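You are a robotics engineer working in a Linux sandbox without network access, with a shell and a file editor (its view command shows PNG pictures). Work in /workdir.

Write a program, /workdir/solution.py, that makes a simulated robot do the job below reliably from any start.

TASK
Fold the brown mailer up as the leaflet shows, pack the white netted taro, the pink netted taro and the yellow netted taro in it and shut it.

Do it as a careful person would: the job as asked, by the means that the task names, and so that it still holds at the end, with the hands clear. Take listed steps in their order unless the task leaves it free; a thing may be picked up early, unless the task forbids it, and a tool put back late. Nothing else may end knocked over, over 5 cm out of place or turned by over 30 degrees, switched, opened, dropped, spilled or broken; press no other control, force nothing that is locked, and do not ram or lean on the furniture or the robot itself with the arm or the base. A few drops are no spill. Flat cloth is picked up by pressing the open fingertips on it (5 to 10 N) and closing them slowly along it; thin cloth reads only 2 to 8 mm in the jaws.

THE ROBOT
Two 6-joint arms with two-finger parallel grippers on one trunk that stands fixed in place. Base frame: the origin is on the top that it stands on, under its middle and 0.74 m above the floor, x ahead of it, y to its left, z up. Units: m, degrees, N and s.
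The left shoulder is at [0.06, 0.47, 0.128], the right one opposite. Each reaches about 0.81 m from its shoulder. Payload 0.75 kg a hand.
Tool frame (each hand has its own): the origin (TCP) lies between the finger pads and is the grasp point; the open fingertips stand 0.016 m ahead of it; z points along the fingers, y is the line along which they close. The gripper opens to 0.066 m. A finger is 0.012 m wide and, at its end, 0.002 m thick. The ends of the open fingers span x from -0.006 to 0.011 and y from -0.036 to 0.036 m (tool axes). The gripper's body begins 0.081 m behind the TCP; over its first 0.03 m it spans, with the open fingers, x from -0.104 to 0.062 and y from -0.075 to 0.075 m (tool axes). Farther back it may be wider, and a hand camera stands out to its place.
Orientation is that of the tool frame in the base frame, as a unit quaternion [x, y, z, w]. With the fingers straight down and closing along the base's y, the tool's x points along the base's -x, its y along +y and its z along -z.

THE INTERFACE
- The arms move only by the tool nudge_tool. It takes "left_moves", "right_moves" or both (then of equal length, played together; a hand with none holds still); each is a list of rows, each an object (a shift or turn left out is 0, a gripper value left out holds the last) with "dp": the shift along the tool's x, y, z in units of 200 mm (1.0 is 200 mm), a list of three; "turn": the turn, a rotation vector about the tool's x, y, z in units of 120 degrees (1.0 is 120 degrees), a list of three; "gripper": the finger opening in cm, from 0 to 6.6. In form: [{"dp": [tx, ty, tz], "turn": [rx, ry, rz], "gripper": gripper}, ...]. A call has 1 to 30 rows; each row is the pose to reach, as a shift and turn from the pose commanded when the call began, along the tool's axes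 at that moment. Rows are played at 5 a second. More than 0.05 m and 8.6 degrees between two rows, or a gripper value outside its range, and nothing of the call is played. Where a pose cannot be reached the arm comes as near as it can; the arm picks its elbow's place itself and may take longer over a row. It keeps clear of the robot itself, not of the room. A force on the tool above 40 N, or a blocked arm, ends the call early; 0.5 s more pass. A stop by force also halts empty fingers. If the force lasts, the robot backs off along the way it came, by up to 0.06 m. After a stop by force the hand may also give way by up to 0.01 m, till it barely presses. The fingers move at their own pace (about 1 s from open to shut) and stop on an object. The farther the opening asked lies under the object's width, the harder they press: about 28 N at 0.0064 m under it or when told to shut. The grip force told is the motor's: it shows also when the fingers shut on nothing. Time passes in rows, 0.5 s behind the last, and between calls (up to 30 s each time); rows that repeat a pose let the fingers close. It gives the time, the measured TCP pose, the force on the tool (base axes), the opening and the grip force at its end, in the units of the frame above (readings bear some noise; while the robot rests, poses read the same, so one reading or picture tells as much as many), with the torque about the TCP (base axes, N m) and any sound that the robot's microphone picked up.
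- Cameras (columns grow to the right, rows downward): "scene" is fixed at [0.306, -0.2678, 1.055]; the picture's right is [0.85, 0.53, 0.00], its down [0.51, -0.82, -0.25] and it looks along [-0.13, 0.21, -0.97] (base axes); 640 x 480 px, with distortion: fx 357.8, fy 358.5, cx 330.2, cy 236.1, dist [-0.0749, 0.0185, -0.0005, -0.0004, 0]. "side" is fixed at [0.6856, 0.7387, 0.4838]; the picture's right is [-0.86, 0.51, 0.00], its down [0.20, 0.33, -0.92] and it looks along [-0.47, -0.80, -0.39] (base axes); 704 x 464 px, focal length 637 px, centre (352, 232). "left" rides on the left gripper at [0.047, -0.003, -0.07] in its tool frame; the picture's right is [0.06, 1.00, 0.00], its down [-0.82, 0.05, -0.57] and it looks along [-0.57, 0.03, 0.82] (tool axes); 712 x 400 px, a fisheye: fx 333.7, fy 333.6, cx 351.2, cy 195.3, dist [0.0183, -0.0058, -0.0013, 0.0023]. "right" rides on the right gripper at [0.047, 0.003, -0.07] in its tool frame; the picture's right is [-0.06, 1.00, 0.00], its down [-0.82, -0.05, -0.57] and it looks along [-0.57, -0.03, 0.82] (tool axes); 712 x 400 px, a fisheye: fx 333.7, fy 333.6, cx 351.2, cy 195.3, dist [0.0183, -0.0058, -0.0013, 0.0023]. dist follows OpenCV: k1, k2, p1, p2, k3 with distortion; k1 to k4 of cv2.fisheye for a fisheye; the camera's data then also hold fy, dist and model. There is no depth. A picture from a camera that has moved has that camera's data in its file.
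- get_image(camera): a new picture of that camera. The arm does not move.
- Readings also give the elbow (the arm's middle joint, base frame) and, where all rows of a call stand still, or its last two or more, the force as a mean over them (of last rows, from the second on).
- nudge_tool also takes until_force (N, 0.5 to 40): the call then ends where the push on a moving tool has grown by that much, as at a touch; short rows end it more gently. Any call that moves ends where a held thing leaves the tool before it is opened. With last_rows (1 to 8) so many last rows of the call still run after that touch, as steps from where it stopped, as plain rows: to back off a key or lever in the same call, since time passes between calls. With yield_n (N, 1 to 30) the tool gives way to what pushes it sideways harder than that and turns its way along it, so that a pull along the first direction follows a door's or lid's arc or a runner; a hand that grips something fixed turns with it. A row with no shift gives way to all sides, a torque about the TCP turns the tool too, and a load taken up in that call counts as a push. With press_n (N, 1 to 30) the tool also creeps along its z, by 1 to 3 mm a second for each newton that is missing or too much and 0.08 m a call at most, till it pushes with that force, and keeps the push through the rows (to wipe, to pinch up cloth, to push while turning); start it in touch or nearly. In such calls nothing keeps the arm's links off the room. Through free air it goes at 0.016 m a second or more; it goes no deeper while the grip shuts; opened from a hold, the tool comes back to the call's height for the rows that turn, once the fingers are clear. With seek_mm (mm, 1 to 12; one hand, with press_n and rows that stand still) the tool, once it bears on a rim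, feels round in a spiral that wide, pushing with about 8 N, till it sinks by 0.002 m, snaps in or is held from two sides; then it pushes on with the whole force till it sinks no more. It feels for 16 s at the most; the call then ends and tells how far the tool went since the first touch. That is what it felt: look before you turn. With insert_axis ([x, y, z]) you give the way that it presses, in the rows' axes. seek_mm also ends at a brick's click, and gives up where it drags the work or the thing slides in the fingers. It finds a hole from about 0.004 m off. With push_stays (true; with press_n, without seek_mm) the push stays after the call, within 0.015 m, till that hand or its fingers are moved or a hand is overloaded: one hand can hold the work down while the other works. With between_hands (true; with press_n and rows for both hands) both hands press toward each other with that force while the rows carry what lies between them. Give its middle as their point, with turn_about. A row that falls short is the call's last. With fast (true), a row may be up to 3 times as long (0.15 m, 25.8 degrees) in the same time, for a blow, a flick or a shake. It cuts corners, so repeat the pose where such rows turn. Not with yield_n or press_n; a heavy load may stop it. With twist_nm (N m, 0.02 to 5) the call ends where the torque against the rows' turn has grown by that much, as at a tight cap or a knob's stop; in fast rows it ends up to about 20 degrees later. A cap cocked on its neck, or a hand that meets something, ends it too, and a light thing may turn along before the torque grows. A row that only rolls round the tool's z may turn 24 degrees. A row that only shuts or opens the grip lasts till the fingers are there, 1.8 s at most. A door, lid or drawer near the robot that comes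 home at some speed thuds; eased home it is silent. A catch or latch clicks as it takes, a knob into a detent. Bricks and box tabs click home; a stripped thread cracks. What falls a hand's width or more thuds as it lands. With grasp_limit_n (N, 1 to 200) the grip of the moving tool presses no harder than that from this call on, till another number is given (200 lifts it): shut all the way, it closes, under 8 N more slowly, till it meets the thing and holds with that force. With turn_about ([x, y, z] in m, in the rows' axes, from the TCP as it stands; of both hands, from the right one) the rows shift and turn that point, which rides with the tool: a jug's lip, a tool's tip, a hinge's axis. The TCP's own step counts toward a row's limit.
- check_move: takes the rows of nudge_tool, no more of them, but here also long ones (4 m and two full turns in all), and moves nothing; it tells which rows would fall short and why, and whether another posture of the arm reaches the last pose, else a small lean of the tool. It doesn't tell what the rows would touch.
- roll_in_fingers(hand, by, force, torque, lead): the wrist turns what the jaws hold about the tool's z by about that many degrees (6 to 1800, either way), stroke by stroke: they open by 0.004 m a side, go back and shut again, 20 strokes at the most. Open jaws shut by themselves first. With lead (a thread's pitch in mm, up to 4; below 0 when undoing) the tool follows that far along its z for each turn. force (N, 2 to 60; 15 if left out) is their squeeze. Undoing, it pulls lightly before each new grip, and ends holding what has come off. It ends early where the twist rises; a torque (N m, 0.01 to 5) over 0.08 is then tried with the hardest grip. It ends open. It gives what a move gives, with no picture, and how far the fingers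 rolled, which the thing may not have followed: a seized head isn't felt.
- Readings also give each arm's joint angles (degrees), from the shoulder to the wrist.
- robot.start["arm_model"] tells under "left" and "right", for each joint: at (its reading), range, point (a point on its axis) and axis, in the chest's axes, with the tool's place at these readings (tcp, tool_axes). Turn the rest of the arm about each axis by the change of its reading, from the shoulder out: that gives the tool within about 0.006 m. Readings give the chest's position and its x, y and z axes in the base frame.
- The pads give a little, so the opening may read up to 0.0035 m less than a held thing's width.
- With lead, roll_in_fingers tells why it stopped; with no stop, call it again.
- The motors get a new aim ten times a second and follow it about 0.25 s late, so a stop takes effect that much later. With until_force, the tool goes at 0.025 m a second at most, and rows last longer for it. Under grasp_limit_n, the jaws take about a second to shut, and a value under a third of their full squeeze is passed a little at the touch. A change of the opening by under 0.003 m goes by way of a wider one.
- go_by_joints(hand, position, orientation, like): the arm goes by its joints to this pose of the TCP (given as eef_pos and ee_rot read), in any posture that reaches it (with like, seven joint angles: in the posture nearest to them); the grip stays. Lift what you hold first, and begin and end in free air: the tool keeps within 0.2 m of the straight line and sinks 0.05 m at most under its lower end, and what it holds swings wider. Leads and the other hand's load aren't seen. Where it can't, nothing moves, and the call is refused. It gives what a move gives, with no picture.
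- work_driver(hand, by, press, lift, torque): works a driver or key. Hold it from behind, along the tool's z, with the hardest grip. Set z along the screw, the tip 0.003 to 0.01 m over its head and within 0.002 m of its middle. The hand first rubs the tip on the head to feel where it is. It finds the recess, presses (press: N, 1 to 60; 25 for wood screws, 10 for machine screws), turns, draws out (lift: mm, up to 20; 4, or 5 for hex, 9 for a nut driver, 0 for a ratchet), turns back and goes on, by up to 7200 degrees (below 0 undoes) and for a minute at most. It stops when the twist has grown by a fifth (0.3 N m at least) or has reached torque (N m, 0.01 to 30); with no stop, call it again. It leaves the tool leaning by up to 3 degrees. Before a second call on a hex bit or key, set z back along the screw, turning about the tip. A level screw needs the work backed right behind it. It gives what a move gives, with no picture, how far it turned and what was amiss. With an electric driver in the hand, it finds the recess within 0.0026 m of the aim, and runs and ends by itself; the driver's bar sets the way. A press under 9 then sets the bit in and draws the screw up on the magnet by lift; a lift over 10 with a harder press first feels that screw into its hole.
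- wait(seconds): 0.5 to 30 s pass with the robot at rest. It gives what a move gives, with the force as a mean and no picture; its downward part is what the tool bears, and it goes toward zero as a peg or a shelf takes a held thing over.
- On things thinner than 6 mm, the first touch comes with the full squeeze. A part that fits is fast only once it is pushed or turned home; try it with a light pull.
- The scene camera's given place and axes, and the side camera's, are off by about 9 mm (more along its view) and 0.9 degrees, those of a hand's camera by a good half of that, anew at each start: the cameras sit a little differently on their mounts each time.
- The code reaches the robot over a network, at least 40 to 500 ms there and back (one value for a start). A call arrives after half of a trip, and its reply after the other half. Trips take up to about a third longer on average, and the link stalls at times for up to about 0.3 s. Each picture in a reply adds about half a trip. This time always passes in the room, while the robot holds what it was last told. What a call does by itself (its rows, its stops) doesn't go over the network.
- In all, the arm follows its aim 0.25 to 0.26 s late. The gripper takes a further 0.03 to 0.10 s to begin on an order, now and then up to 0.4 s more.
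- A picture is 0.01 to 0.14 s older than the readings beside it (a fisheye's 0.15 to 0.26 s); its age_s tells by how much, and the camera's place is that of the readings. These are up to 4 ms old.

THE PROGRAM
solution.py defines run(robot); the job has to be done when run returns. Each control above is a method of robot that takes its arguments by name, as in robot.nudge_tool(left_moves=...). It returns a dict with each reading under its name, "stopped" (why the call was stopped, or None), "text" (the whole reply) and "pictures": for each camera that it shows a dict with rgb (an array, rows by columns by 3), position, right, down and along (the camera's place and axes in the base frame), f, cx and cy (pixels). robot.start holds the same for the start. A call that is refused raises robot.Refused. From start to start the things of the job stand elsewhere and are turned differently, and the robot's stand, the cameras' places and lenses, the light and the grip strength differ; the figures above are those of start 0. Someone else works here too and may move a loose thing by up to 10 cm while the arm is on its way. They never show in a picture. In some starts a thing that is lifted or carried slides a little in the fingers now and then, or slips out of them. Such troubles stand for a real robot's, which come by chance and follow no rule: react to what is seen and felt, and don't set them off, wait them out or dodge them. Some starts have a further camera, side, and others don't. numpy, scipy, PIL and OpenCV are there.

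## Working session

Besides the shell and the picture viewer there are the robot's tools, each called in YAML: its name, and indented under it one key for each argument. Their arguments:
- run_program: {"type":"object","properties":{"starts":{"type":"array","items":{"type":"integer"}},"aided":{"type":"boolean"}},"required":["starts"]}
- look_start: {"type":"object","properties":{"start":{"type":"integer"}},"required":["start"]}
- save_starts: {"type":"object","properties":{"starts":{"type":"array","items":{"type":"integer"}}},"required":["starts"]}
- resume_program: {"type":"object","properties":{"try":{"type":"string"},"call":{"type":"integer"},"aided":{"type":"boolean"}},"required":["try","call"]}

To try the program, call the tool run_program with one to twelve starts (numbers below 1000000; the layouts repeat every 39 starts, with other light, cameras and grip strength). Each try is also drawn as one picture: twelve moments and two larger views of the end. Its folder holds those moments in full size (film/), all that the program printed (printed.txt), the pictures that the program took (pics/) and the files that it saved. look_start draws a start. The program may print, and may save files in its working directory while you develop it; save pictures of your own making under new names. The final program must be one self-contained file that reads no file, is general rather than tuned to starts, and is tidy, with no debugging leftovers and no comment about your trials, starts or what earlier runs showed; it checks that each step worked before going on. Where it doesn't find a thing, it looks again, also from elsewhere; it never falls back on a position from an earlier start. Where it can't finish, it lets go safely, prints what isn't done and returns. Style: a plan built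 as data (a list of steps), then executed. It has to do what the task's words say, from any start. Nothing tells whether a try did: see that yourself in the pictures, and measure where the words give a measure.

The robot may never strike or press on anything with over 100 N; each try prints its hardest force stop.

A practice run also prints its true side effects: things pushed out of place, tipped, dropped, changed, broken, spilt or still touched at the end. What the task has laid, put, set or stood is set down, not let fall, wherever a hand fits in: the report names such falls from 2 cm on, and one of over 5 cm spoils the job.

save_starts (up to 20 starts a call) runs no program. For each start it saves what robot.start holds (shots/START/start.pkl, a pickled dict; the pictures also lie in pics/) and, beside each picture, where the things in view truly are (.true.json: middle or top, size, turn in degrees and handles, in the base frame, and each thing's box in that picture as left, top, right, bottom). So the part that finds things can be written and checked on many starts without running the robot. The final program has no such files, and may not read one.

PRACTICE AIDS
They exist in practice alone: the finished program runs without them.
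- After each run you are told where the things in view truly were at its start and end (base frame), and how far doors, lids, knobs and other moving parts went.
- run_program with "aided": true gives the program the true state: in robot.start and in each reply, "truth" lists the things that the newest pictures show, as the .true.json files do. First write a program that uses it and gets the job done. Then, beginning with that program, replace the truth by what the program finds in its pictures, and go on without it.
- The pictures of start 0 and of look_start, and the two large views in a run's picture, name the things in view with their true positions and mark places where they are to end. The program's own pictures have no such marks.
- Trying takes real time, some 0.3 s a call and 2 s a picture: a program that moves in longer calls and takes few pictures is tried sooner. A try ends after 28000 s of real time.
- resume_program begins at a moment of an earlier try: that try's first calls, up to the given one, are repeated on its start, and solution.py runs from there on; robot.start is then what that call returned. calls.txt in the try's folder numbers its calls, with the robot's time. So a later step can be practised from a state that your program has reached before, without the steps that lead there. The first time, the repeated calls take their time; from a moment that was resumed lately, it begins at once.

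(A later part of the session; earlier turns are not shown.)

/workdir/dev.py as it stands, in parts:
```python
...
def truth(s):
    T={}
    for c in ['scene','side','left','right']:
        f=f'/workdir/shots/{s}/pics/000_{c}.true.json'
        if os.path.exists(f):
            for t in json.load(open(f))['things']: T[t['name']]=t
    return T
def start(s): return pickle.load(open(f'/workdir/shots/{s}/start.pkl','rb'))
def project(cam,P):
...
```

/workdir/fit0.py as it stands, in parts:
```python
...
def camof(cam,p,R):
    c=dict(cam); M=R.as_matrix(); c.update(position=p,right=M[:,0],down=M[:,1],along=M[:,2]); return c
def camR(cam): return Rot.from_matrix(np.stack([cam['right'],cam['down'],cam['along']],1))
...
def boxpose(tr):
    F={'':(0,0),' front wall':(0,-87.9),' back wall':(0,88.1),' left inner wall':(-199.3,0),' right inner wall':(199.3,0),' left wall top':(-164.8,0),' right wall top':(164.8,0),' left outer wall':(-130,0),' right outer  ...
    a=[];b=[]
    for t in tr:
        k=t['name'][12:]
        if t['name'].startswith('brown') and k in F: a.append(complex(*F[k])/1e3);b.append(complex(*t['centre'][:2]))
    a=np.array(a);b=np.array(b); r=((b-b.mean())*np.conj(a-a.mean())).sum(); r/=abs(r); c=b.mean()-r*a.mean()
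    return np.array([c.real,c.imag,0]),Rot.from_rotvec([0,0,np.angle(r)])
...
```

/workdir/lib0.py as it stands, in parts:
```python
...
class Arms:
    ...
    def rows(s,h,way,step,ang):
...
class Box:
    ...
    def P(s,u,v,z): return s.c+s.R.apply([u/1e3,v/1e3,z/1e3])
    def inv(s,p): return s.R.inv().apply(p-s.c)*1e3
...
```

View /workdir/v/a.png

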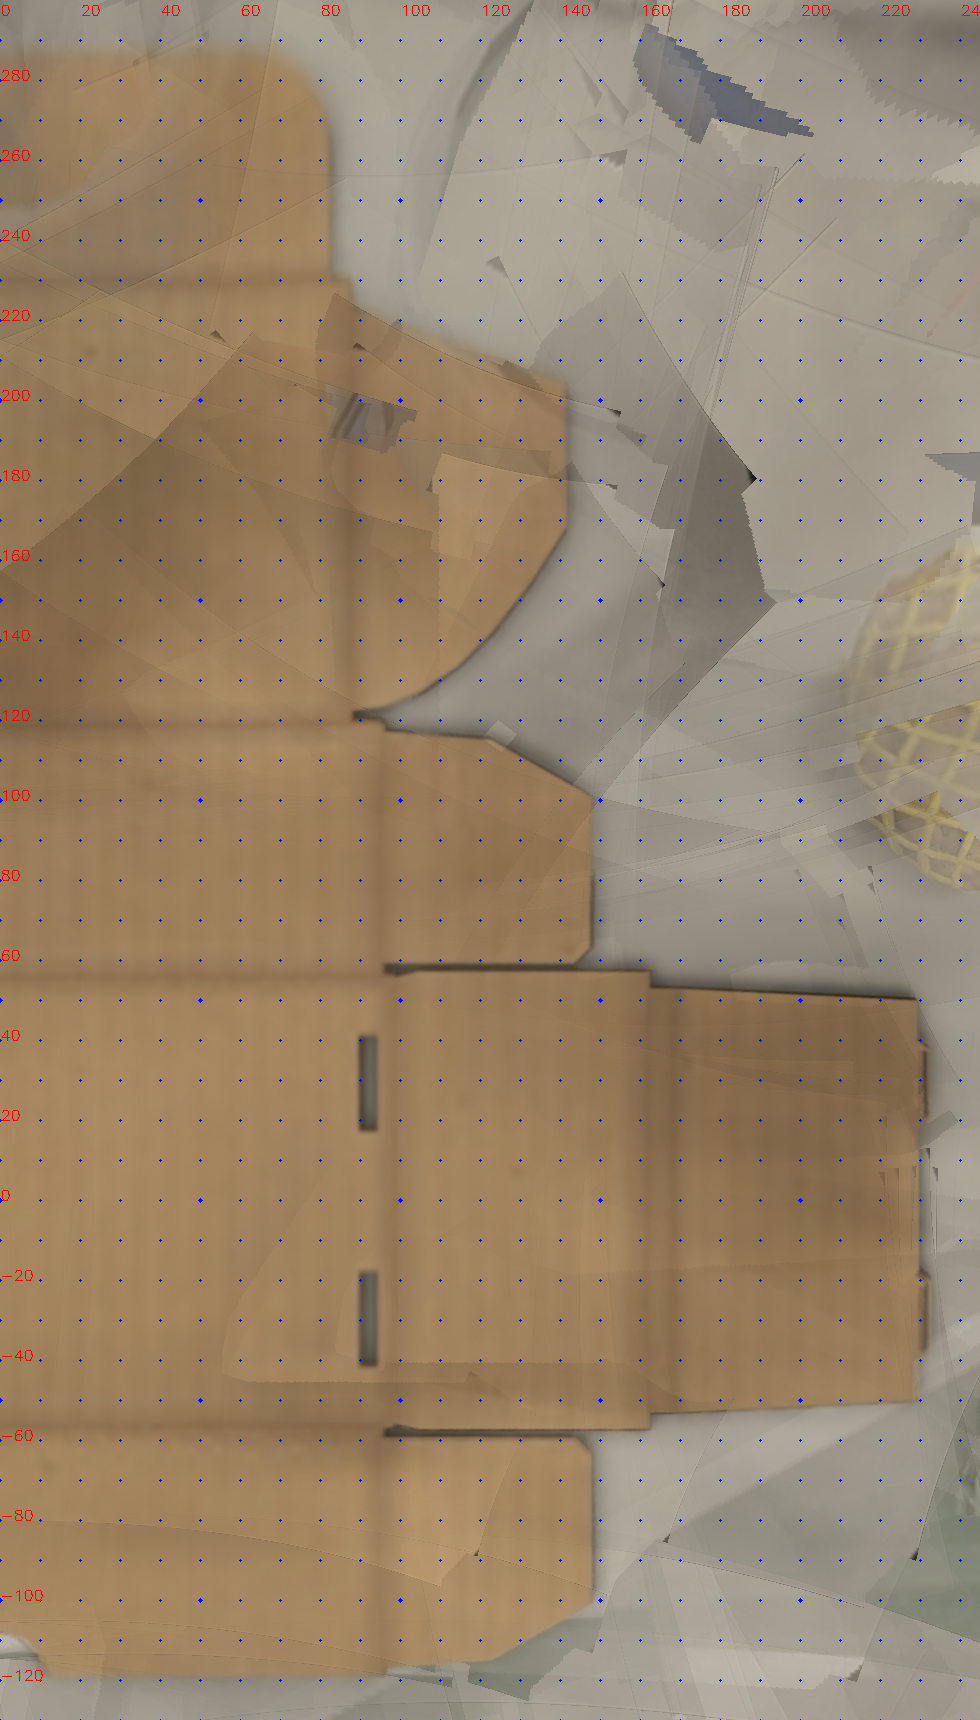

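```bash
cd /workdir; cat > kin0.py <<'E'
import numpy as np
from scipy.spatial.transform import Rotation as Rot
IDX=[0,1,3,4,5,6]
class Chain:
    def __init__(s,m,chest):
        s.q0=np.radians(np.array(m['at'])[IDX]); s.pt=np.array(m['point'])[IDX]+chest; s.ax=np.array(m['axis'])[IDX]; s.ax/=np.linalg.norm(s.ax,axis=1)[:,None]
        s.tcp=np.array(m['tcp'])+chest; s.R0=Rot.from_matrix(np.array(m['tool_axes']).T).as_matrix(); s.lim=np.radians(np.array(m['range'])[IDX])
    def fk(s,q):
        R=np.eye(3);t=np.zeros(3);P=[];A=[]
        for i in range(6):
            P.append(R@s.pt[i]+t);A.append(R@s.ax[i])
            Q=Rot.from_rotvec(s.ax[i]*(q[i]-s.q0[i])).as_matrix()
            t=t+R@(s.pt[i]-Q@s.pt[i]);R=R@Q
        return R@s.tcp+t,R@s.R0,np.array(P),np.array(A)
def grav(p,R,P,A):
    # rough ViperX masses
    pts=[(1,0.8,(P[1]+P[2])/2+(P[2]-P[1])*0.2),(2,0.8,P[2]+(P[3]-P[2])*0.5),(3,0.41,(P[3]+P[4])/2),(4,0.115,P[4]+R[:,2]*0.045),(5,0.6,p+R@[-0.025,0,-0.1])]
    tau=np.zeros(6)
    for k,m,c in pts:
        for j in range(k+1): tau[j]+=A[j]@np.cross(c-P[j],[0,0,-9.81*m])
    return tau
E
cat > cal1.py <<'E'
import numpy as np,pickle
from kin0 import *
from fit0 import camR
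from dev import start
np.set_printoptions(precision=2,suppress=True,linewidth=200)
out=pickle.load(open('fit0.pkl','rb'))
for s in (6,1,33):
  st=start(s)
  for h in ('left','right'):
    ch=Chain(st['arm_model'][h],np.array([0,0,0.128])); rows=[]
    for s_,h_,l,cam,p,R,ng,no,sg,c,RB in out:
        if s_!=s or h_!=h or ng<100 or ng<0.9*no: continue
        q=np.radians(np.array(l[h+'_joint angles'])[IDX]); pf,Rf,P,A=ch.fk(q)
        Rt=Rot.from_quat(l[h+'_ee_rot']); pt=np.array(l[h+'_eef_pos'])
        cp=RB.apply(p)+c; cR=RB*R
        y=np.r_[cp-cam['position'],(cR*camR(cam).inv()).as_rotvec()]
        J=np.vstack([np.cross(A,cam['position']-P).T,A.T]); M=Rt.as_matrix(); Z=np.zeros((3,3))
        tau=grav(pf,Rf,P,A)
        rows.append((y,J,np.block([[M,Z],[Z,M]]),tau,sg,pt-pf,Rt.inv().apply(cam['position']-pt),np.degrees((Rt.inv()*camR(cam)).as_rotvec())))
    print(s,h,len(rows),'fk diff',np.std([r[5] for r in rows],0)*1e3,np.mean([r[5] for r in rows],0)*1e3,'cam',np.mean([r[6] for r in rows],0)*1e3,np.mean([r[7] for r in rows],0))
    for name,fn,pr in (('off',lambda r:np.hstack([r[1],r[2]]),[0.03]*6+[0.005]*3+[0.05]*3),('off+grav',lambda r:np.hstack([r[1],r[2],r[1]*r[3]]),[0.03]*6+[0.005]*3+[0.05]*3+[0.01,0.01,0.01,0.03,0.03,0.03]),
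        ('off+grav+bl',lambda r:np.hstack([r[1],r[2],r[1]*r[3],r[1]*np.tanh(r[3]/0.1)]),[0.03]*6+[0.005]*3+[0.05]*3+[0.01,0.01,0.01,0.03,0.03,0.03]+[0.01]*6)):
        W=np.array([1/0.0007]*3+[1/0.004]*3)
        X=np.vstack([fn(r)*W[:,None] for r in rows]+[np.diag(1/np.array(pr))]); Y=np.r_[np.concatenate([r[0]*W for r in rows]),np.zeros(len(pr))]
        b=np.linalg.lstsq(X,Y,rcond=None)[0]; e=np.array([r[0]-fn(r)@b for r in rows])
        print('  ',name,'rms',e[:,:3].std(0)*1e3,np.degrees(e[:,3:].std(0)),'| q',np.degrees(b[:6]),'cam',b[6:9]*1e3,np.degrees(b[9:12]),np.degrees(b[12:]))
E
python3 cal1.py
```

```text
6 left 15 fk diff [0.32 0.22 0.38] [-0.   -0.05  0.02] cam [ 46.95  -2.49 -70.48] [-28.09 -26.46  83.7 ]
   off rms [1.79 0.78 1.07] [0.14 0.36 0.11] | q [ 0.59 -0.01  0.19 -1.11 -0.77 -1.03] cam [ 0.3   1.92 -2.01] [0.26 0.26 1.23] []
   off+grav rms [1.69 0.77 1.  ] [0.16 0.35 0.12] | q [ 0.56 -0.33  1.21 -1.04 -0.67 -0.98] cam [ 0.21  2.03 -1.32] [0.21 0.26 1.29] [-0.    0.03 -0.28  0.42 -0.04  1.29]
   off+grav+bl rms [1.68 0.77 0.98] [0.16 0.36 0.12] | q [ 0.56 -0.3   1.04 -1.04 -0.64 -0.99] cam [ 0.2   2.   -1.32] [0.22 0.26 1.28] [ 0.    0.03 -0.27  0.35  0.4   0.03 -0.   -0.03  0.12  0.02 -0.13  0.22]
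6 right 15 fk diff [0.24 0.18 0.25] [ 0.06  0.03 -0.14] cam [ 47.56   2.7  -70.41] [-26.81 -28.55  90.26]
   off rms [2.18 0.95 1.26] [0.2  0.37 0.15] | q [ 1.99 -0.03  0.43 -2.92 -3.15  0.  ] cam [ 0.38  7.2  -2.31] [ 0.23 -0.22 -1.44] []
   off+grav rms [1.94 1.08 1.17] [0.2  0.34 0.11] | q [ 1.98 -0.75  1.72 -2.92 -3.03 -0.01] cam [ 0.23  7.04 -1.1 ] [ 0.3  -0.25 -1.34] [-0.    0.08 -0.36  0.77  0.59  1.17]
   off+grav+bl rms [1.93 1.03 1.15] [0.2  0.35 0.11] | q [ 1.98 -0.69  1.5  -2.89 -3.01 -0.  ] cam [ 0.12  7.11 -1.06] [ 0.28 -0.29 -1.33] [-0.    0.08 -0.34 -0.76  0.81  0.22  0.   -0.08  0.17  0.4  -0.05  0.23]
1 left 15 fk diff [0.19 0.17 0.26] [0.13 0.04 0.12] cam [ 47.14  -2.57 -70.6 ] [-28.11 -26.51  83.67]
   off rms [1.38 1.19 0.99] [0.4  0.32 0.23] | q [-1.27  0.02 -0.22  1.4   1.84  0.15] cam [-6.66  2.79  3.8 ] [-0.18 -0.13  1.04] []
   off+grav rms [1.25 1.05 0.83] [0.46 0.31 0.24] | q [-1.3   0.36  0.64  1.45  1.92  0.06] cam [-6.85  2.82  3.95] [-0.22 -0.11  1.02] [ 0.   -0.04 -0.26 -0.08 -0.02  0.79]
   off+grav+bl rms [1.23 1.06 0.83] [0.45 0.32 0.23] | q [-1.3   0.32  0.58  1.46  1.94  0.04] cam [-6.85  2.85  3.97] [-0.24 -0.11  1.  ] [ 0.   -0.04 -0.26 -0.06  0.46  0.03  0.    0.04  0.06  0.   -0.12  0.14]
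1 right 16 fk diff [0.29 0.19 0.21] [-0.04 -0.07  0.06] cam [ 47.05   2.46 -70.38] [-26.79 -28.58  90.24]
   off rms [1.32 1.12 1.4 ] [0.36 0.33 0.19] | q [-0.91 -0.56  0.45  1.37  0.91  0.13] cam [3.16 0.74 1.18] [ 0.31 -0.27  1.57] []
   off+grav rms [1.27 1.06 1.29] [0.33 0.39 0.21] | q [-0.93 -0.65 -0.39  1.3   0.8   0.17] cam [3.11 0.51 1.32] [ 0.4  -0.37  1.49] [ 0.    0.01  0.25  0.96  0.35 -0.51]
   off+grav+bl rms [1.25 1.05 1.27] [0.33 0.4  0.21] | q [-0.94 -0.58 -0.55  1.3   0.78  0.16] cam [3.1 0.5 1.3] [ 0.39 -0.4   1.49] [ 0.    0.    0.31  0.7   0.93  0.34 -0.   -0.06 -0.06  0.1  -0.16 -0.21]
33 left 16 fk diff [0.18 0.23 0.31] [0.02 0.05 0.11] cam [ 47.49  -2.67 -70.57] [-28.1  -26.43  83.72]
   off rms [1.08 0.59 0.7 ] [0.16 0.21 0.09] | q [ 0.29 -0.25  0.49  0.3  -1.37 -0.23] cam [ 1.6  -2.55  6.42] [-0.51  0.74  1.32] []
   off+grav rms [1.07 0.56 0.65] [0.14 0.18 0.09] | q [ 0.3  -0.47  0.3   0.29 -1.4  -0.25] cam [ 1.58 -2.55  6.46] [-0.51  0.73  1.26] [0.   0.03 0.06 0.23 0.   0.15]
   off+grav+bl rms [1.05 0.59 0.62] [0.13 0.19 0.1 ] | q [ 0.31 -0.42  0.2   0.29 -1.39 -0.27] cam [ 1.56 -2.58  6.46] [-0.5   0.72  1.23] [ 0.    0.03  0.09 -0.13  0.56 -0.04  0.   -0.05  0.02  0.1  -0.15  0.05]
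33 right 16 fk diff [0.31 0.23 0.26] [-0.03 -0.03 -0.  ] cam [ 46.89   2.7  -70.12] [-26.86 -28.58  90.19]
   off rms [1.41 1.05 0.77] [0.39 0.28 0.3 ] | q [-1.56 -0.48  0.3   3.43  1.13  0.81] cam [-2.9   3.2   0.74] [-0.76 -0.37 -0.33] []
   off+grav rms [1.35 1.03 0.61] [0.41 0.26 0.29] | q [-1.59 -0.03 -0.48  3.45  1.1   0.78] cam [-2.54  3.37 -0.11] [-0.75 -0.29 -0.36] [ 0.   -0.04  0.21 -0.43 -1.05 -0.38]
   off+grav+bl rms [1.37 1.   0.6 ] [0.42 0.25 0.29] | q [-1.59 -0.02 -0.44  3.46  1.15  0.79] cam [-2.56  3.38 -0.12] [-0.74 -0.3  -0.38] [ 0.   -0.04  0.21 -0.44 -0.43  0.32  0.   -0.   -0.05 -0.   -0.19 -0.13]
```

```bash
cd /workdir; cat > fing.py <<'E'
import numpy as np,pickle,cv2
ims=[]
for s in (6,1,33):
    st,data=pickle.load(open(f'runs/006_start{s}/cal.pkl','rb'))
    row=[]
    for h in ('left','right'):
        a=np.array([r['pictures'][h]['rgb'] for hh,l,r in data if hh==h]).astype(float)
        m=np.percentile(a,75,axis=0); row.append(np.clip((m/255)**0.55*255,0,255).astype(np.uint8)[...,::-1])
    ims.append(np.hstack(row))
cv2.imwrite('v/a.png',np.vstack(ims))
im=cv2.imread('runs/003_start4/pics/005_side.png'); a=cv2.resize(im[0:280,200:560],None,fx=4,fy=4,interpolation=cv2.INTER_CUBIC); a=((a/255)**0.6*255).astype(np.uint8); cv2.imwrite('v/b.png',a)
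E
python3 fing.py
```

```text
(no output)
```

View /workdir/v/a.png

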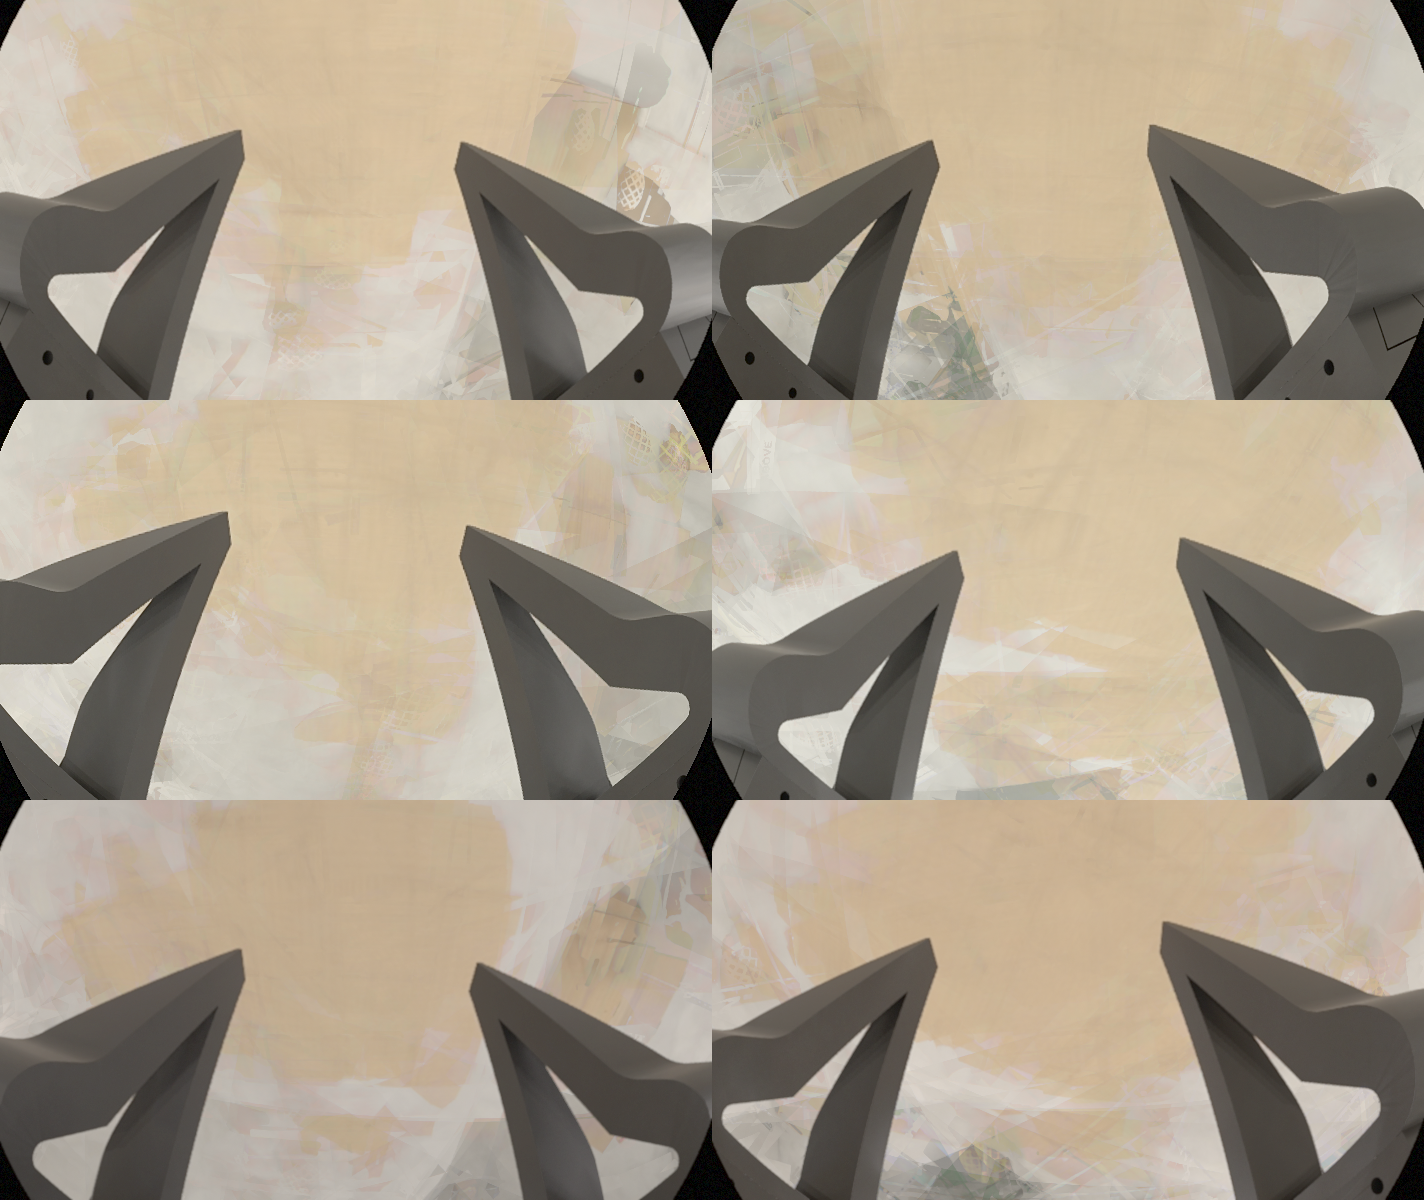

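View /workdir/v/b.png

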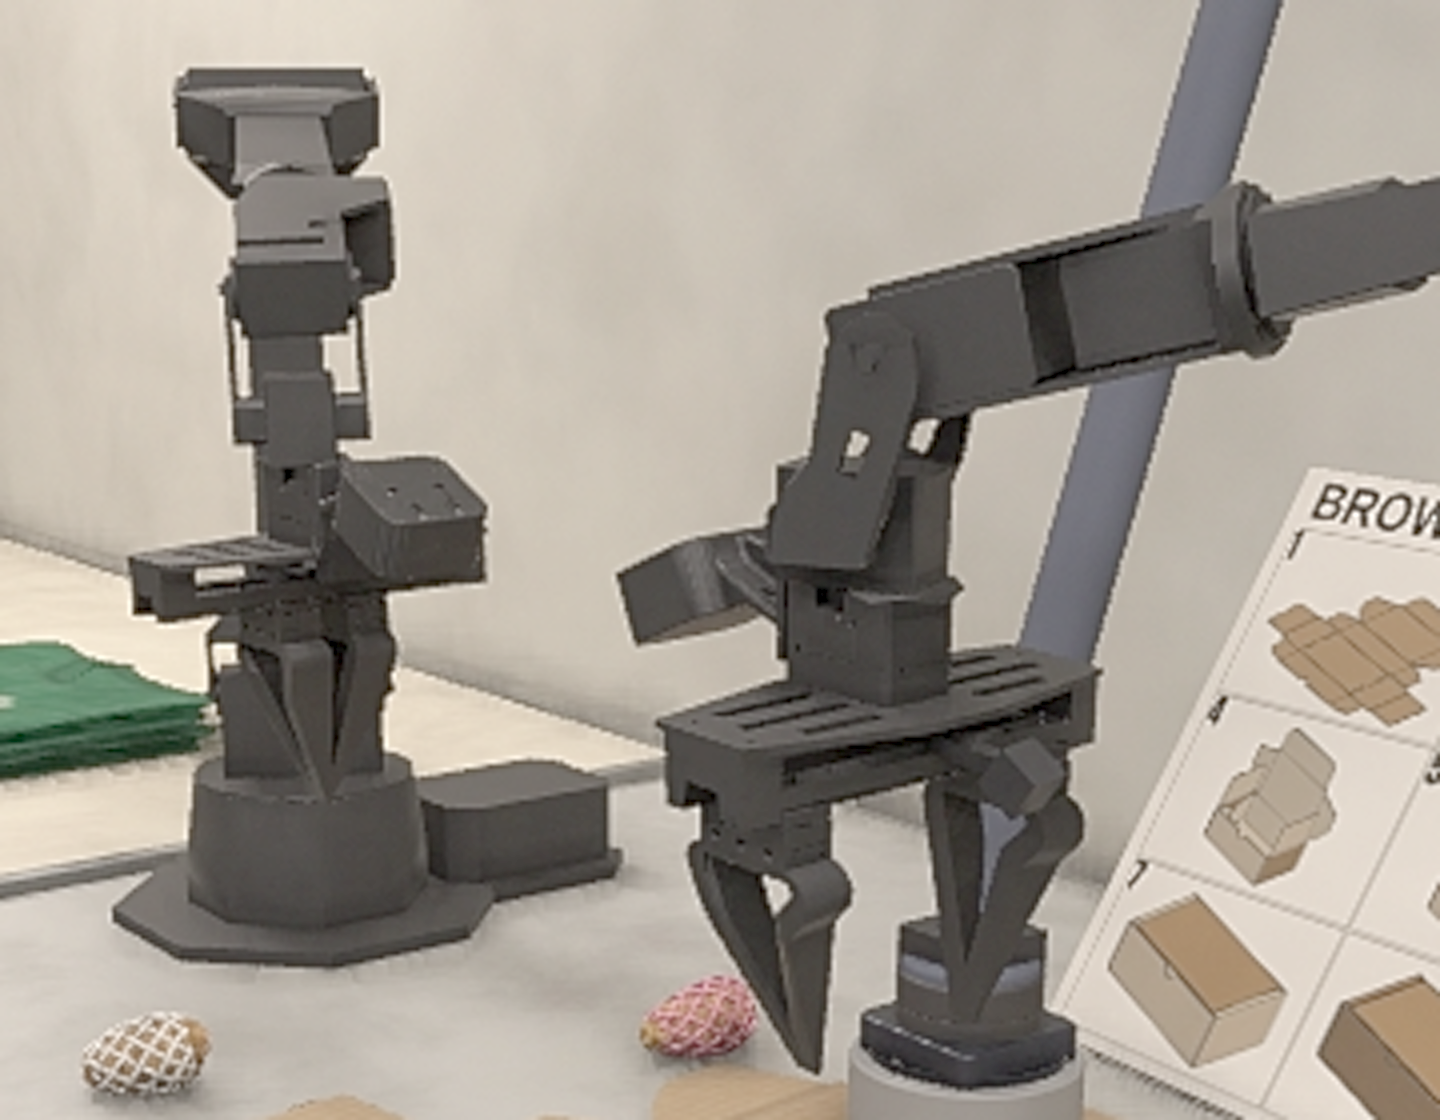

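```bash
cd /workdir; cat > fing2.py <<'E'
import numpy as np,pickle,cv2
from scipy.spatial.transform import Rotation as Rot
from dev import *
from fit0 import camR,camof
# calibrated mount offsets (tool frame) from cal1
M={(6,'left'):([0.3,1.9,-2.0],[.26,.26,1.23]),(33,'left'):([1.6,-2.55,6.42],[-.51,.74,1.32]),(1,'right'):([3.16,.74,1.18],[.31,-.27,1.57]),(33,'right'):([-2.9,3.2,.74],[-.76,-.37,-.33])}
ims=[]
for (s,h),(dp,dr) in M.items():
    st,data=pickle.load(open(f'runs/006_start{s}/cal.pkl','rb'))
    D=[(l,r['pictures'][h]) for hh,l,r in data if hh==h]
    m=np.percentile(np.array([c['rgb'] for l,c in D]).astype(float),75,axis=0); m=np.clip((m/255)**0.55*255,0,255).astype(np.uint8)[...,::-1]
    l,cam=D[0]; Rt=Rot.from_quat(l[h+'_ee_rot'])
    p=np.mean([Rot.from_quat(l[h+'_ee_rot']).inv().apply(c['position']-l[h+'_eef_pos']) for l,c in D],0)+np.array(dp)/1e3
    R=Rot.from_rotvec(np.radians(dr))*Rt.inv()*camR(cam)
    row=[]
    for sg in (-1,1):
        x,z=np.meshgrid(np.arange(-30,45,.2),np.arange(-75,25,.2))
        px=project(camof(cam,p,R),np.stack([x,x*0+sg*33,z],-1)/1e3).astype(np.float32)
        im=cv2.remap(m,px[...,0],px[...,1],cv2.INTER_LINEAR)
        for a in range(-30,45,10):
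            for b in range(-70,25,10): cv2.circle(im,(int((a+30)*5),int((b+75)*5)),3 if a==0 and b==0 else 1,(0,0,255),-1)
        row.append(im)
    ims.append(np.hstack(row))
cv2.imwrite('v/a.png',np.vstack([np.hstack(ims[:2]),np.hstack(ims[2:])]))
# table edge
from fit0 import segs,samples,fit,boxpose
for s in range(0,39,3):
    st=start(s);cam=st['pictures']['scene'];T=truth(s);c,RB=boxpose(T.values())
    xs=np.arange(0.25,0.45,0.001);ys=np.arange(-0.45,0.45,0.005)
    X,Y=np.meshgrid(xs,ys);px=project(cam,np.stack([X,Y,X*0],-1)).astype(np.float32)
    im=cv2.remap(cam['rgb'],px[...,0],px[...,1],cv2.INTER_LINEAR).astype(float).mean(2)
    g=im[:,:-4]-im[:,4:]; j=g.argmax(1); ok=g.max(1)>40
    from scipy.stats import theilslopes
    r=theilslopes(xs[j+2][ok],ys[ok]); print(s,'edge x',round(r[1],3),'slope deg',round(np.degrees(r[0]),1))
E
python3 fing2.py
```

```text
0 edge x 0.354 slope deg -0.8
3 edge x 0.398 slope deg -0.2
6 edge x 0.365 slope deg 0.1
9 edge x 0.354 slope deg -0.1
12 edge x 0.354 slope deg 0.5
15 edge x 0.344 slope deg -1.0
18 edge x 0.332 slope deg 0.2
21 edge x 0.353 slope deg 0.3
24 edge x 0.359 slope deg -0.7
27 edge x 0.392 slope deg 0.0
30 edge x 0.382 slope deg 0.6
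33 edge x 0.404 slope deg 0.0
36 edge x 0.339 slope deg 1.1
```

View /workdir/v/a.png

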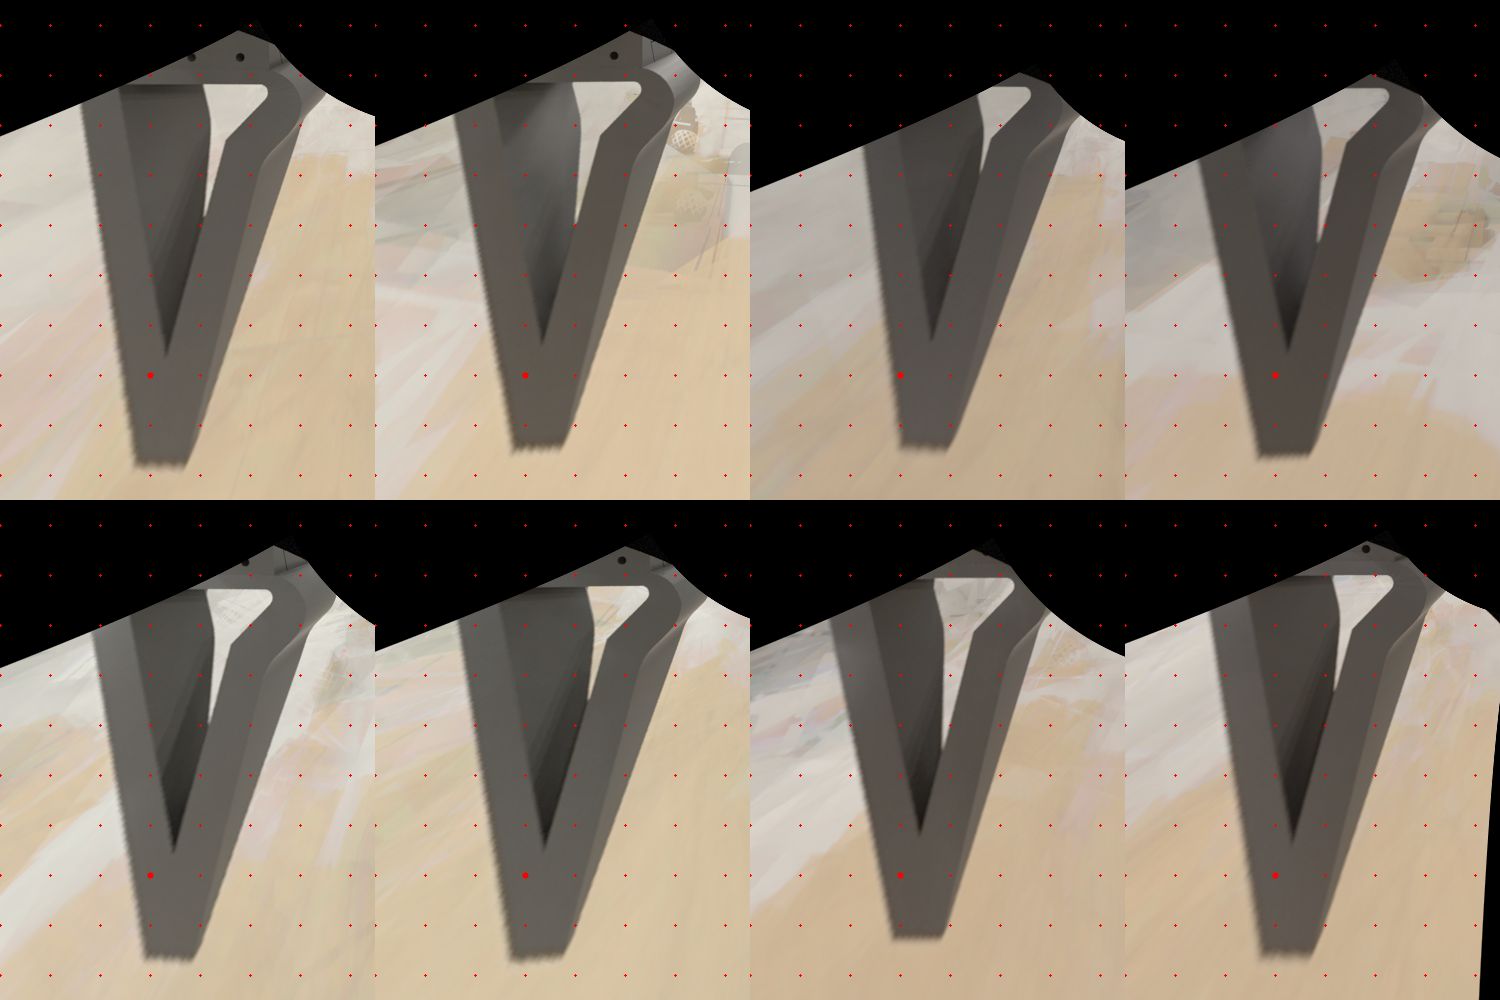

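```bash
cd /workdir; cat > lib1.py <<'E'
import numpy as np, cv2, pickle, time
from scipy.spatial.transform import Rotation
HANDS=('left','right'); SIDE={'left':1,'right':-1}
def sd(a): return np.sin(np.radians(a))
def cd(a): return np.cos(np.radians(a))
def rx(a): c,s=np.cos(a),np.sin(a); return np.array([[1,0,0],[0,c,-s],[0,s,c]])
def ry(a): c,s=np.cos(a),np.sin(a); return np.array([[c,0,s],[0,1,0],[-s,0,c]])
def rz(a): c,s=np.cos(a),np.sin(a); return np.array([[c,-s,0],[s,c,0],[0,0,1]])
def spin(v): return cv2.Rodrigues(np.asarray(v,float).reshape(3,1))[0]
def rotvec(R): return Rotation.from_matrix(R).as_rotvec()
def pose(R=np.eye(3),p=(0,0,0)):
    T=np.eye(4);T[:3,:3]=R;T[:3,3]=p;return T
def inv(T): return pose(T[:3,:3].T,-T[:3,:3].T@T[:3,3])
def app(T,P): return np.asarray(P,float)@T[:3,:3].T+T[:3,3]
def axes(z,x):
    z=np.array(z,float);z/=np.linalg.norm(z);x=np.array(x,float);x-=z*(x@z);x/=np.linalg.norm(x)
    return np.stack([x,np.cross(z,x),z],1)
TOOL=np.array([[0,0,1],[0,1,0],[-1,0,0.]])
UP=np.array([59.55,0,300]);FORE=300.;HAND=199.7
LIM=np.radians([[-175,175],[-104,70],[2-90,178-90],[-175,175],[-105,126],[-175,175]])
def shoulder(h): return np.array([60,470*SIDE[h],128.])
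def fk(h,q,full=False):
    R=rz(q[0])@ry(q[1]);e=shoulder(h)+R@UP;R=R@ry(q[2]);w=e+R[:,0]*FORE
    R=R@rx(q[3])@ry(q[4])@rx(q[5])@TOOL
    T=pose(R,w+R[:,2]*HAND)
    return (T,e,w) if full else T
def ik(h,T,near=None):
    w=T[:3,3]-T[:3,2]*HAND-shoulder(h);a=np.arctan2(w[1],w[0]);r=np.hypot(w[0],w[1]);d=np.linalg.norm(w);L=np.linalg.norm(UP)
    if d>L+FORE-1: return None
    el=np.arctan2(w[2],r);b=np.arctan2(UP[2],UP[0])-el-np.arccos((L*L+d*d-FORE*FORE)/(2*L*d))
    c=-el+np.arccos((FORE*FORE+d*d-L*L)/(2*FORE*d))
    M=(rz(a)@ry(c)).T@T[:3,:3]@TOOL.T
    p=np.arccos(np.clip(M[0,0],-1,1));q4=np.arctan2(M[1,0],-M[2,0]);q6=np.arctan2(M[0,1],M[0,2])
    S=[np.array([a,b,c-b,q4,p,q6]),np.array([a,b,c-b,q4-np.pi*np.sign(q4),-p,q6-np.pi*np.sign(q6)])]
    if near is None: return S[0]
    for s in S: s[3::2]+=2*np.pi*np.round((near[3::2]-s[3::2])/(2*np.pi))
    return min(S,key=lambda s:np.abs(s-near).sum())
def joints(h,rep):
    q=np.radians(np.array(rep[h+'_joint angles'])[[0,1,3,4,5,6]]);q[2]-=np.pi/2
    if h=='left': q[[0,3,5]]*=-1
    return q
class Arms:
    def __init__(s,robot,dq=None,state=None):
        s.r=robot;s.last=robot.start
        s.dq=dq or {h:np.zeros(6) for h in HANDS}
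        s.sync()
        s.g={h:min(66,s.last[h+'_opening']*1e3) for h in HANDS}
        if state: s.__dict__.update(state)
    def state(s): return {k:getattr(s,k) for k in ('dq','cmd','aim','g','q','trim')}
    def read(s,h):
        T=fk(h,joints(h,s.last));T[:3,3]=np.array(s.last[h+'_eef_pos'])*1e3;return T
    def true(s,h):
        q=joints(h,s.last);T=fk(h,q+s.dq[h]);T[:3,3]+=s.read(h)[:3,3]-fk(h,q)[:3,3];return T
    def sync(s):
        s.cmd={h:s.read(h) for h in HANDS};s.aim={h:s.true(h) for h in HANDS};s.q={h:joints(h,s.last)+s.dq[h] for h in HANDS};s.trim={h:np.zeros(6) for h in HANDS}
    def force(s,h): return np.array(s.last.get(h+'_mean force',s.last[h+'_ft_force']))
    def path(s,h,way,step,ang):
        out=[];T,g=s.aim[h],s.g[h]
        for W,gg in way:
            gg=g if gg is None else gg;rv=rotvec(T[:3,:3].T@W[:3,:3]);d=W[:3,3]-T[:3,3]
            n=max(1,int(np.ceil(max(np.linalg.norm(d)/step,np.degrees(np.linalg.norm(rv))/ang))))
            out+=[(pose(T[:3,:3]@spin(rv*i/n),T[:3,3]+d*i/n),g+(gg-g)*i/n if n>3 else gg) for i in range(1,n+1)]
            T,g=W,gg
        return out
    def go(s,step=35,ang=7,hold=0,**kw):
        tr={h:s.path(h,kw.pop(h),step,ang) for h in HANDS if h in kw}
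        n=max(len(t) for t in tr.values())+hold
        for h in tr:
            tr[h]+=[tr[h][-1]]*(n-len(tr[h]));q=s.q[h];o=[]
            for T,g in tr[h]:
                q=ik(h,T,q)
                if q is None: raise Exception(f'{h} cannot reach {np.round(T[:3,3])}')
                m=q-s.dq[h]+s.trim[h]
                if (m<LIM[:,0]).any() or (m>LIM[:,1]).any(): raise Exception(f'{h} limit {np.round(np.degrees(m))}')
                o.append((T,g,q,fk(h,m)))
            tr[h]=o
        for i in range(0,n,30):
            a={}
            for h,t in tr.items():
                a[h+'_moves']=[]
                for T,g,q,M in t[i:i+30]:
                    D=inv(s.cmd[h])@M
                    a[h+'_moves'].append({'dp':(D[:3,3]/200).tolist(),'turn':(np.degrees(rotvec(D[:3,:3]))/120).tolist(),'gripper':float(np.clip(g/10,0,6.6))})
            s.last=s.r.nudge_tool(**a,**kw)
            for h,t in tr.items(): s.aim[h],s.g[h],s.q[h],s.cmd[h]=t[i:i+30][-1]
            short=[(k,v) for k,v in s.last.items() if 'out of reach' in k]
            if s.last['stopped'] or short:
                print('STOP',s.last['stopped'],short);s.sync()
                if short or 'limit' in s.last['stopped']: raise Exception('stopped')
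                break
        return s.last
    def settle(s,*hs,n=2,tol=1.0):
        for _ in range(n):
            w={}
            for h in hs:
                if np.linalg.norm(s.true(h)[:3,3]-s.aim[h][:3,3])>tol:
                    s.trim[h]=s.trim[h]+0.8*(s.q[h]-s.dq[h]-joints(h,s.last));w[h]=[(s.aim[h],None)]
            if not w: break
            s.go(hold=1,**w)
SH={'right front ear':'RFe','left front ear':'LFe','right back ear':'RBe','left back ear':'LBe','front wall':'F','back wall':'B','lid':'lid','right outer wall':'Ro','left outer wall':'Lo','right wall top':'Rt','left wall top':'Lt','right inner wall':'Ri','left inner wall':'Li','right lid wing':'Rw','left lid wing':'Lw','tuck flap':'tuck'}
class Box:
    def __init__(s,rep): s.upd(rep)
    def upd(s,rep):
        F={'front wall':(0,-56.5),'back wall':(0,56.5),'left outer wall':(-98.3,0),'right outer wall':(98.3,0)};a=[];b=[]
        for t in rep['truth']:
            if t['name']=='brown mailer': c=complex(*t['centre'][:2])*1e3;y=np.radians(t['yaw']);a.append(0);b.append(c)
            elif t['name'][13:] in F: a.append(complex(*F[t['name'][13:]]));b.append(complex(*t['pivot'][:2])*1e3)
        a=np.array(a);b=np.array(b);r=((b-b.mean())*np.conj(a-a.mean())).sum()+np.exp(1j*y)*4000;r/=abs(r);c=b.mean()-r*a.mean()
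        s.T=pose(rz(np.angle(r)),[c.real,c.imag,0])
    def at(s,tip,z,x,g,fin=0,edge=2.7):
        R=axes(z,x)
        return (s.T@pose(R,np.array(tip,float)-R@[edge,fin*g/2,16]),g)
def lowfin(z,x): return -1 if axes(z,x)[2,1]>0 else 1
def show(tag,A,B,hs=HANDS,fin=0):
    o=[]
    for t in A.last['truth']:
        n=t['name']
        if n=='brown mailer': o.insert(0,f"box{t['centre']} {t['yaw']} t{t['tilt']}")
        elif 'now' in t and abs(t['now'])>0.25: o.append(f"{SH.get(n[13:],n[13:])}={t['now']:.1f}")
    o.sort(key=lambda a:a[:3]!='box')
    print(f"[{tag}] t={A.last['clock']}",' '.join(o),A.last.get('sound',''))
    for h in hs:
        g=A.last[h+'_opening']*1e3;P=[2.7,fin*g/2,16];tip=app(inv(B.T)@A.true(h),P);aim=app(inv(B.T)@A.aim[h],P)
        print('     ',h[0],'tip',np.round(tip,1),'err',np.round(tip-aim,1),'F',np.round(B.T[:3,:3].T@A.force(h),1),'g',round(g,1))
def dq6():
    return {'left':np.radians([-0.59,-0.01,0.19,1.11,-0.77,1.03]),'right':np.radians([1.99,-0.03,0.43,-2.92,-3.15,0])}
E
python3 - <<'E'
from lib1 import *
from dev import start
for s in (0,5):
  st=start(s)
  for h in HANDS:
    q=joints(h,st);T=fk(h,q);print(T[:3,3]-np.array(st[h+'_eef_pos'])*1e3,np.degrees(rotvec(T[:3,:3].T@Rotation.from_quat(st[h+'_ee_rot']).as_matrix())),np.abs(ik(h,T)-q).max())
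E
cat lib1.py > solution.py; cat >> solution.py <<'E'
def run(robot):
    A=Arms(robot,dq6()); B=Box(robot.start)
    D=[0,0,-1]
    A.go(left=[B.at((60,0,100),D,[1,0,0],66)],hold=2)
    A.go(left=[B.at((60,0,10),D,[1,0,0],66),B.at((60,0,-9),D,[1,0,0],66)],hold=2,step=20);show('hold',A,B)
    for t in (10,35,55):
        zr=[sd(t),0,-cd(t)]; xr=[0,1,0]; f=lowfin(zr,xr); B.upd(A.last)
        P=lambda u,z:B.at((u,0,z),zr,xr,66,f)
        A.go(right=[P(-236,60),P(-236,12)],hold=2,step=30); A.settle('right'); show(f'tilt{t}',A,B,['right'],f)
        for z in (7,4,2,0,-2):
            A.go(right=[P(-236,z)],hold=2); show(f'z{z}',A,B,['right'],f)
        for u in (-232,-228,-224,-220):
            A.go(right=[P(u,2)],hold=2,step=5); show(f'u{u}',A,B,['right'],f)
        robot.get_image(camera='right')
        for z in (4,6,8,10,14):
            A.go(right=[P(-220,z)],hold=2,step=5); show(f'z{z}',A,B,['right'],f)
        robot.get_image(camera='right')
        A.go(right=[P(-250,14)],hold=2); show('off',A,B)
E
```

```text
[-0.14591635  0.09121263  0.63793896] [-0.02521695 -0.02679581 -0.1751263 ] 1.3322676295501878e-15
[0.14915552 0.23905758 0.12721413] [-0.00746972 -0.01900933 -0.04374637] 4.440892098500626e-16
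[-0.50809948 -0.13487044 -0.01539048] [ 0.04948866 -0.14482381 -0.10052132] 1.1102230246251565e-16
[-0.32841242  0.08493739 -0.42523489] [-0.05708976 -0.03501736  0.15678934] 1.1102230246251565e-15
```

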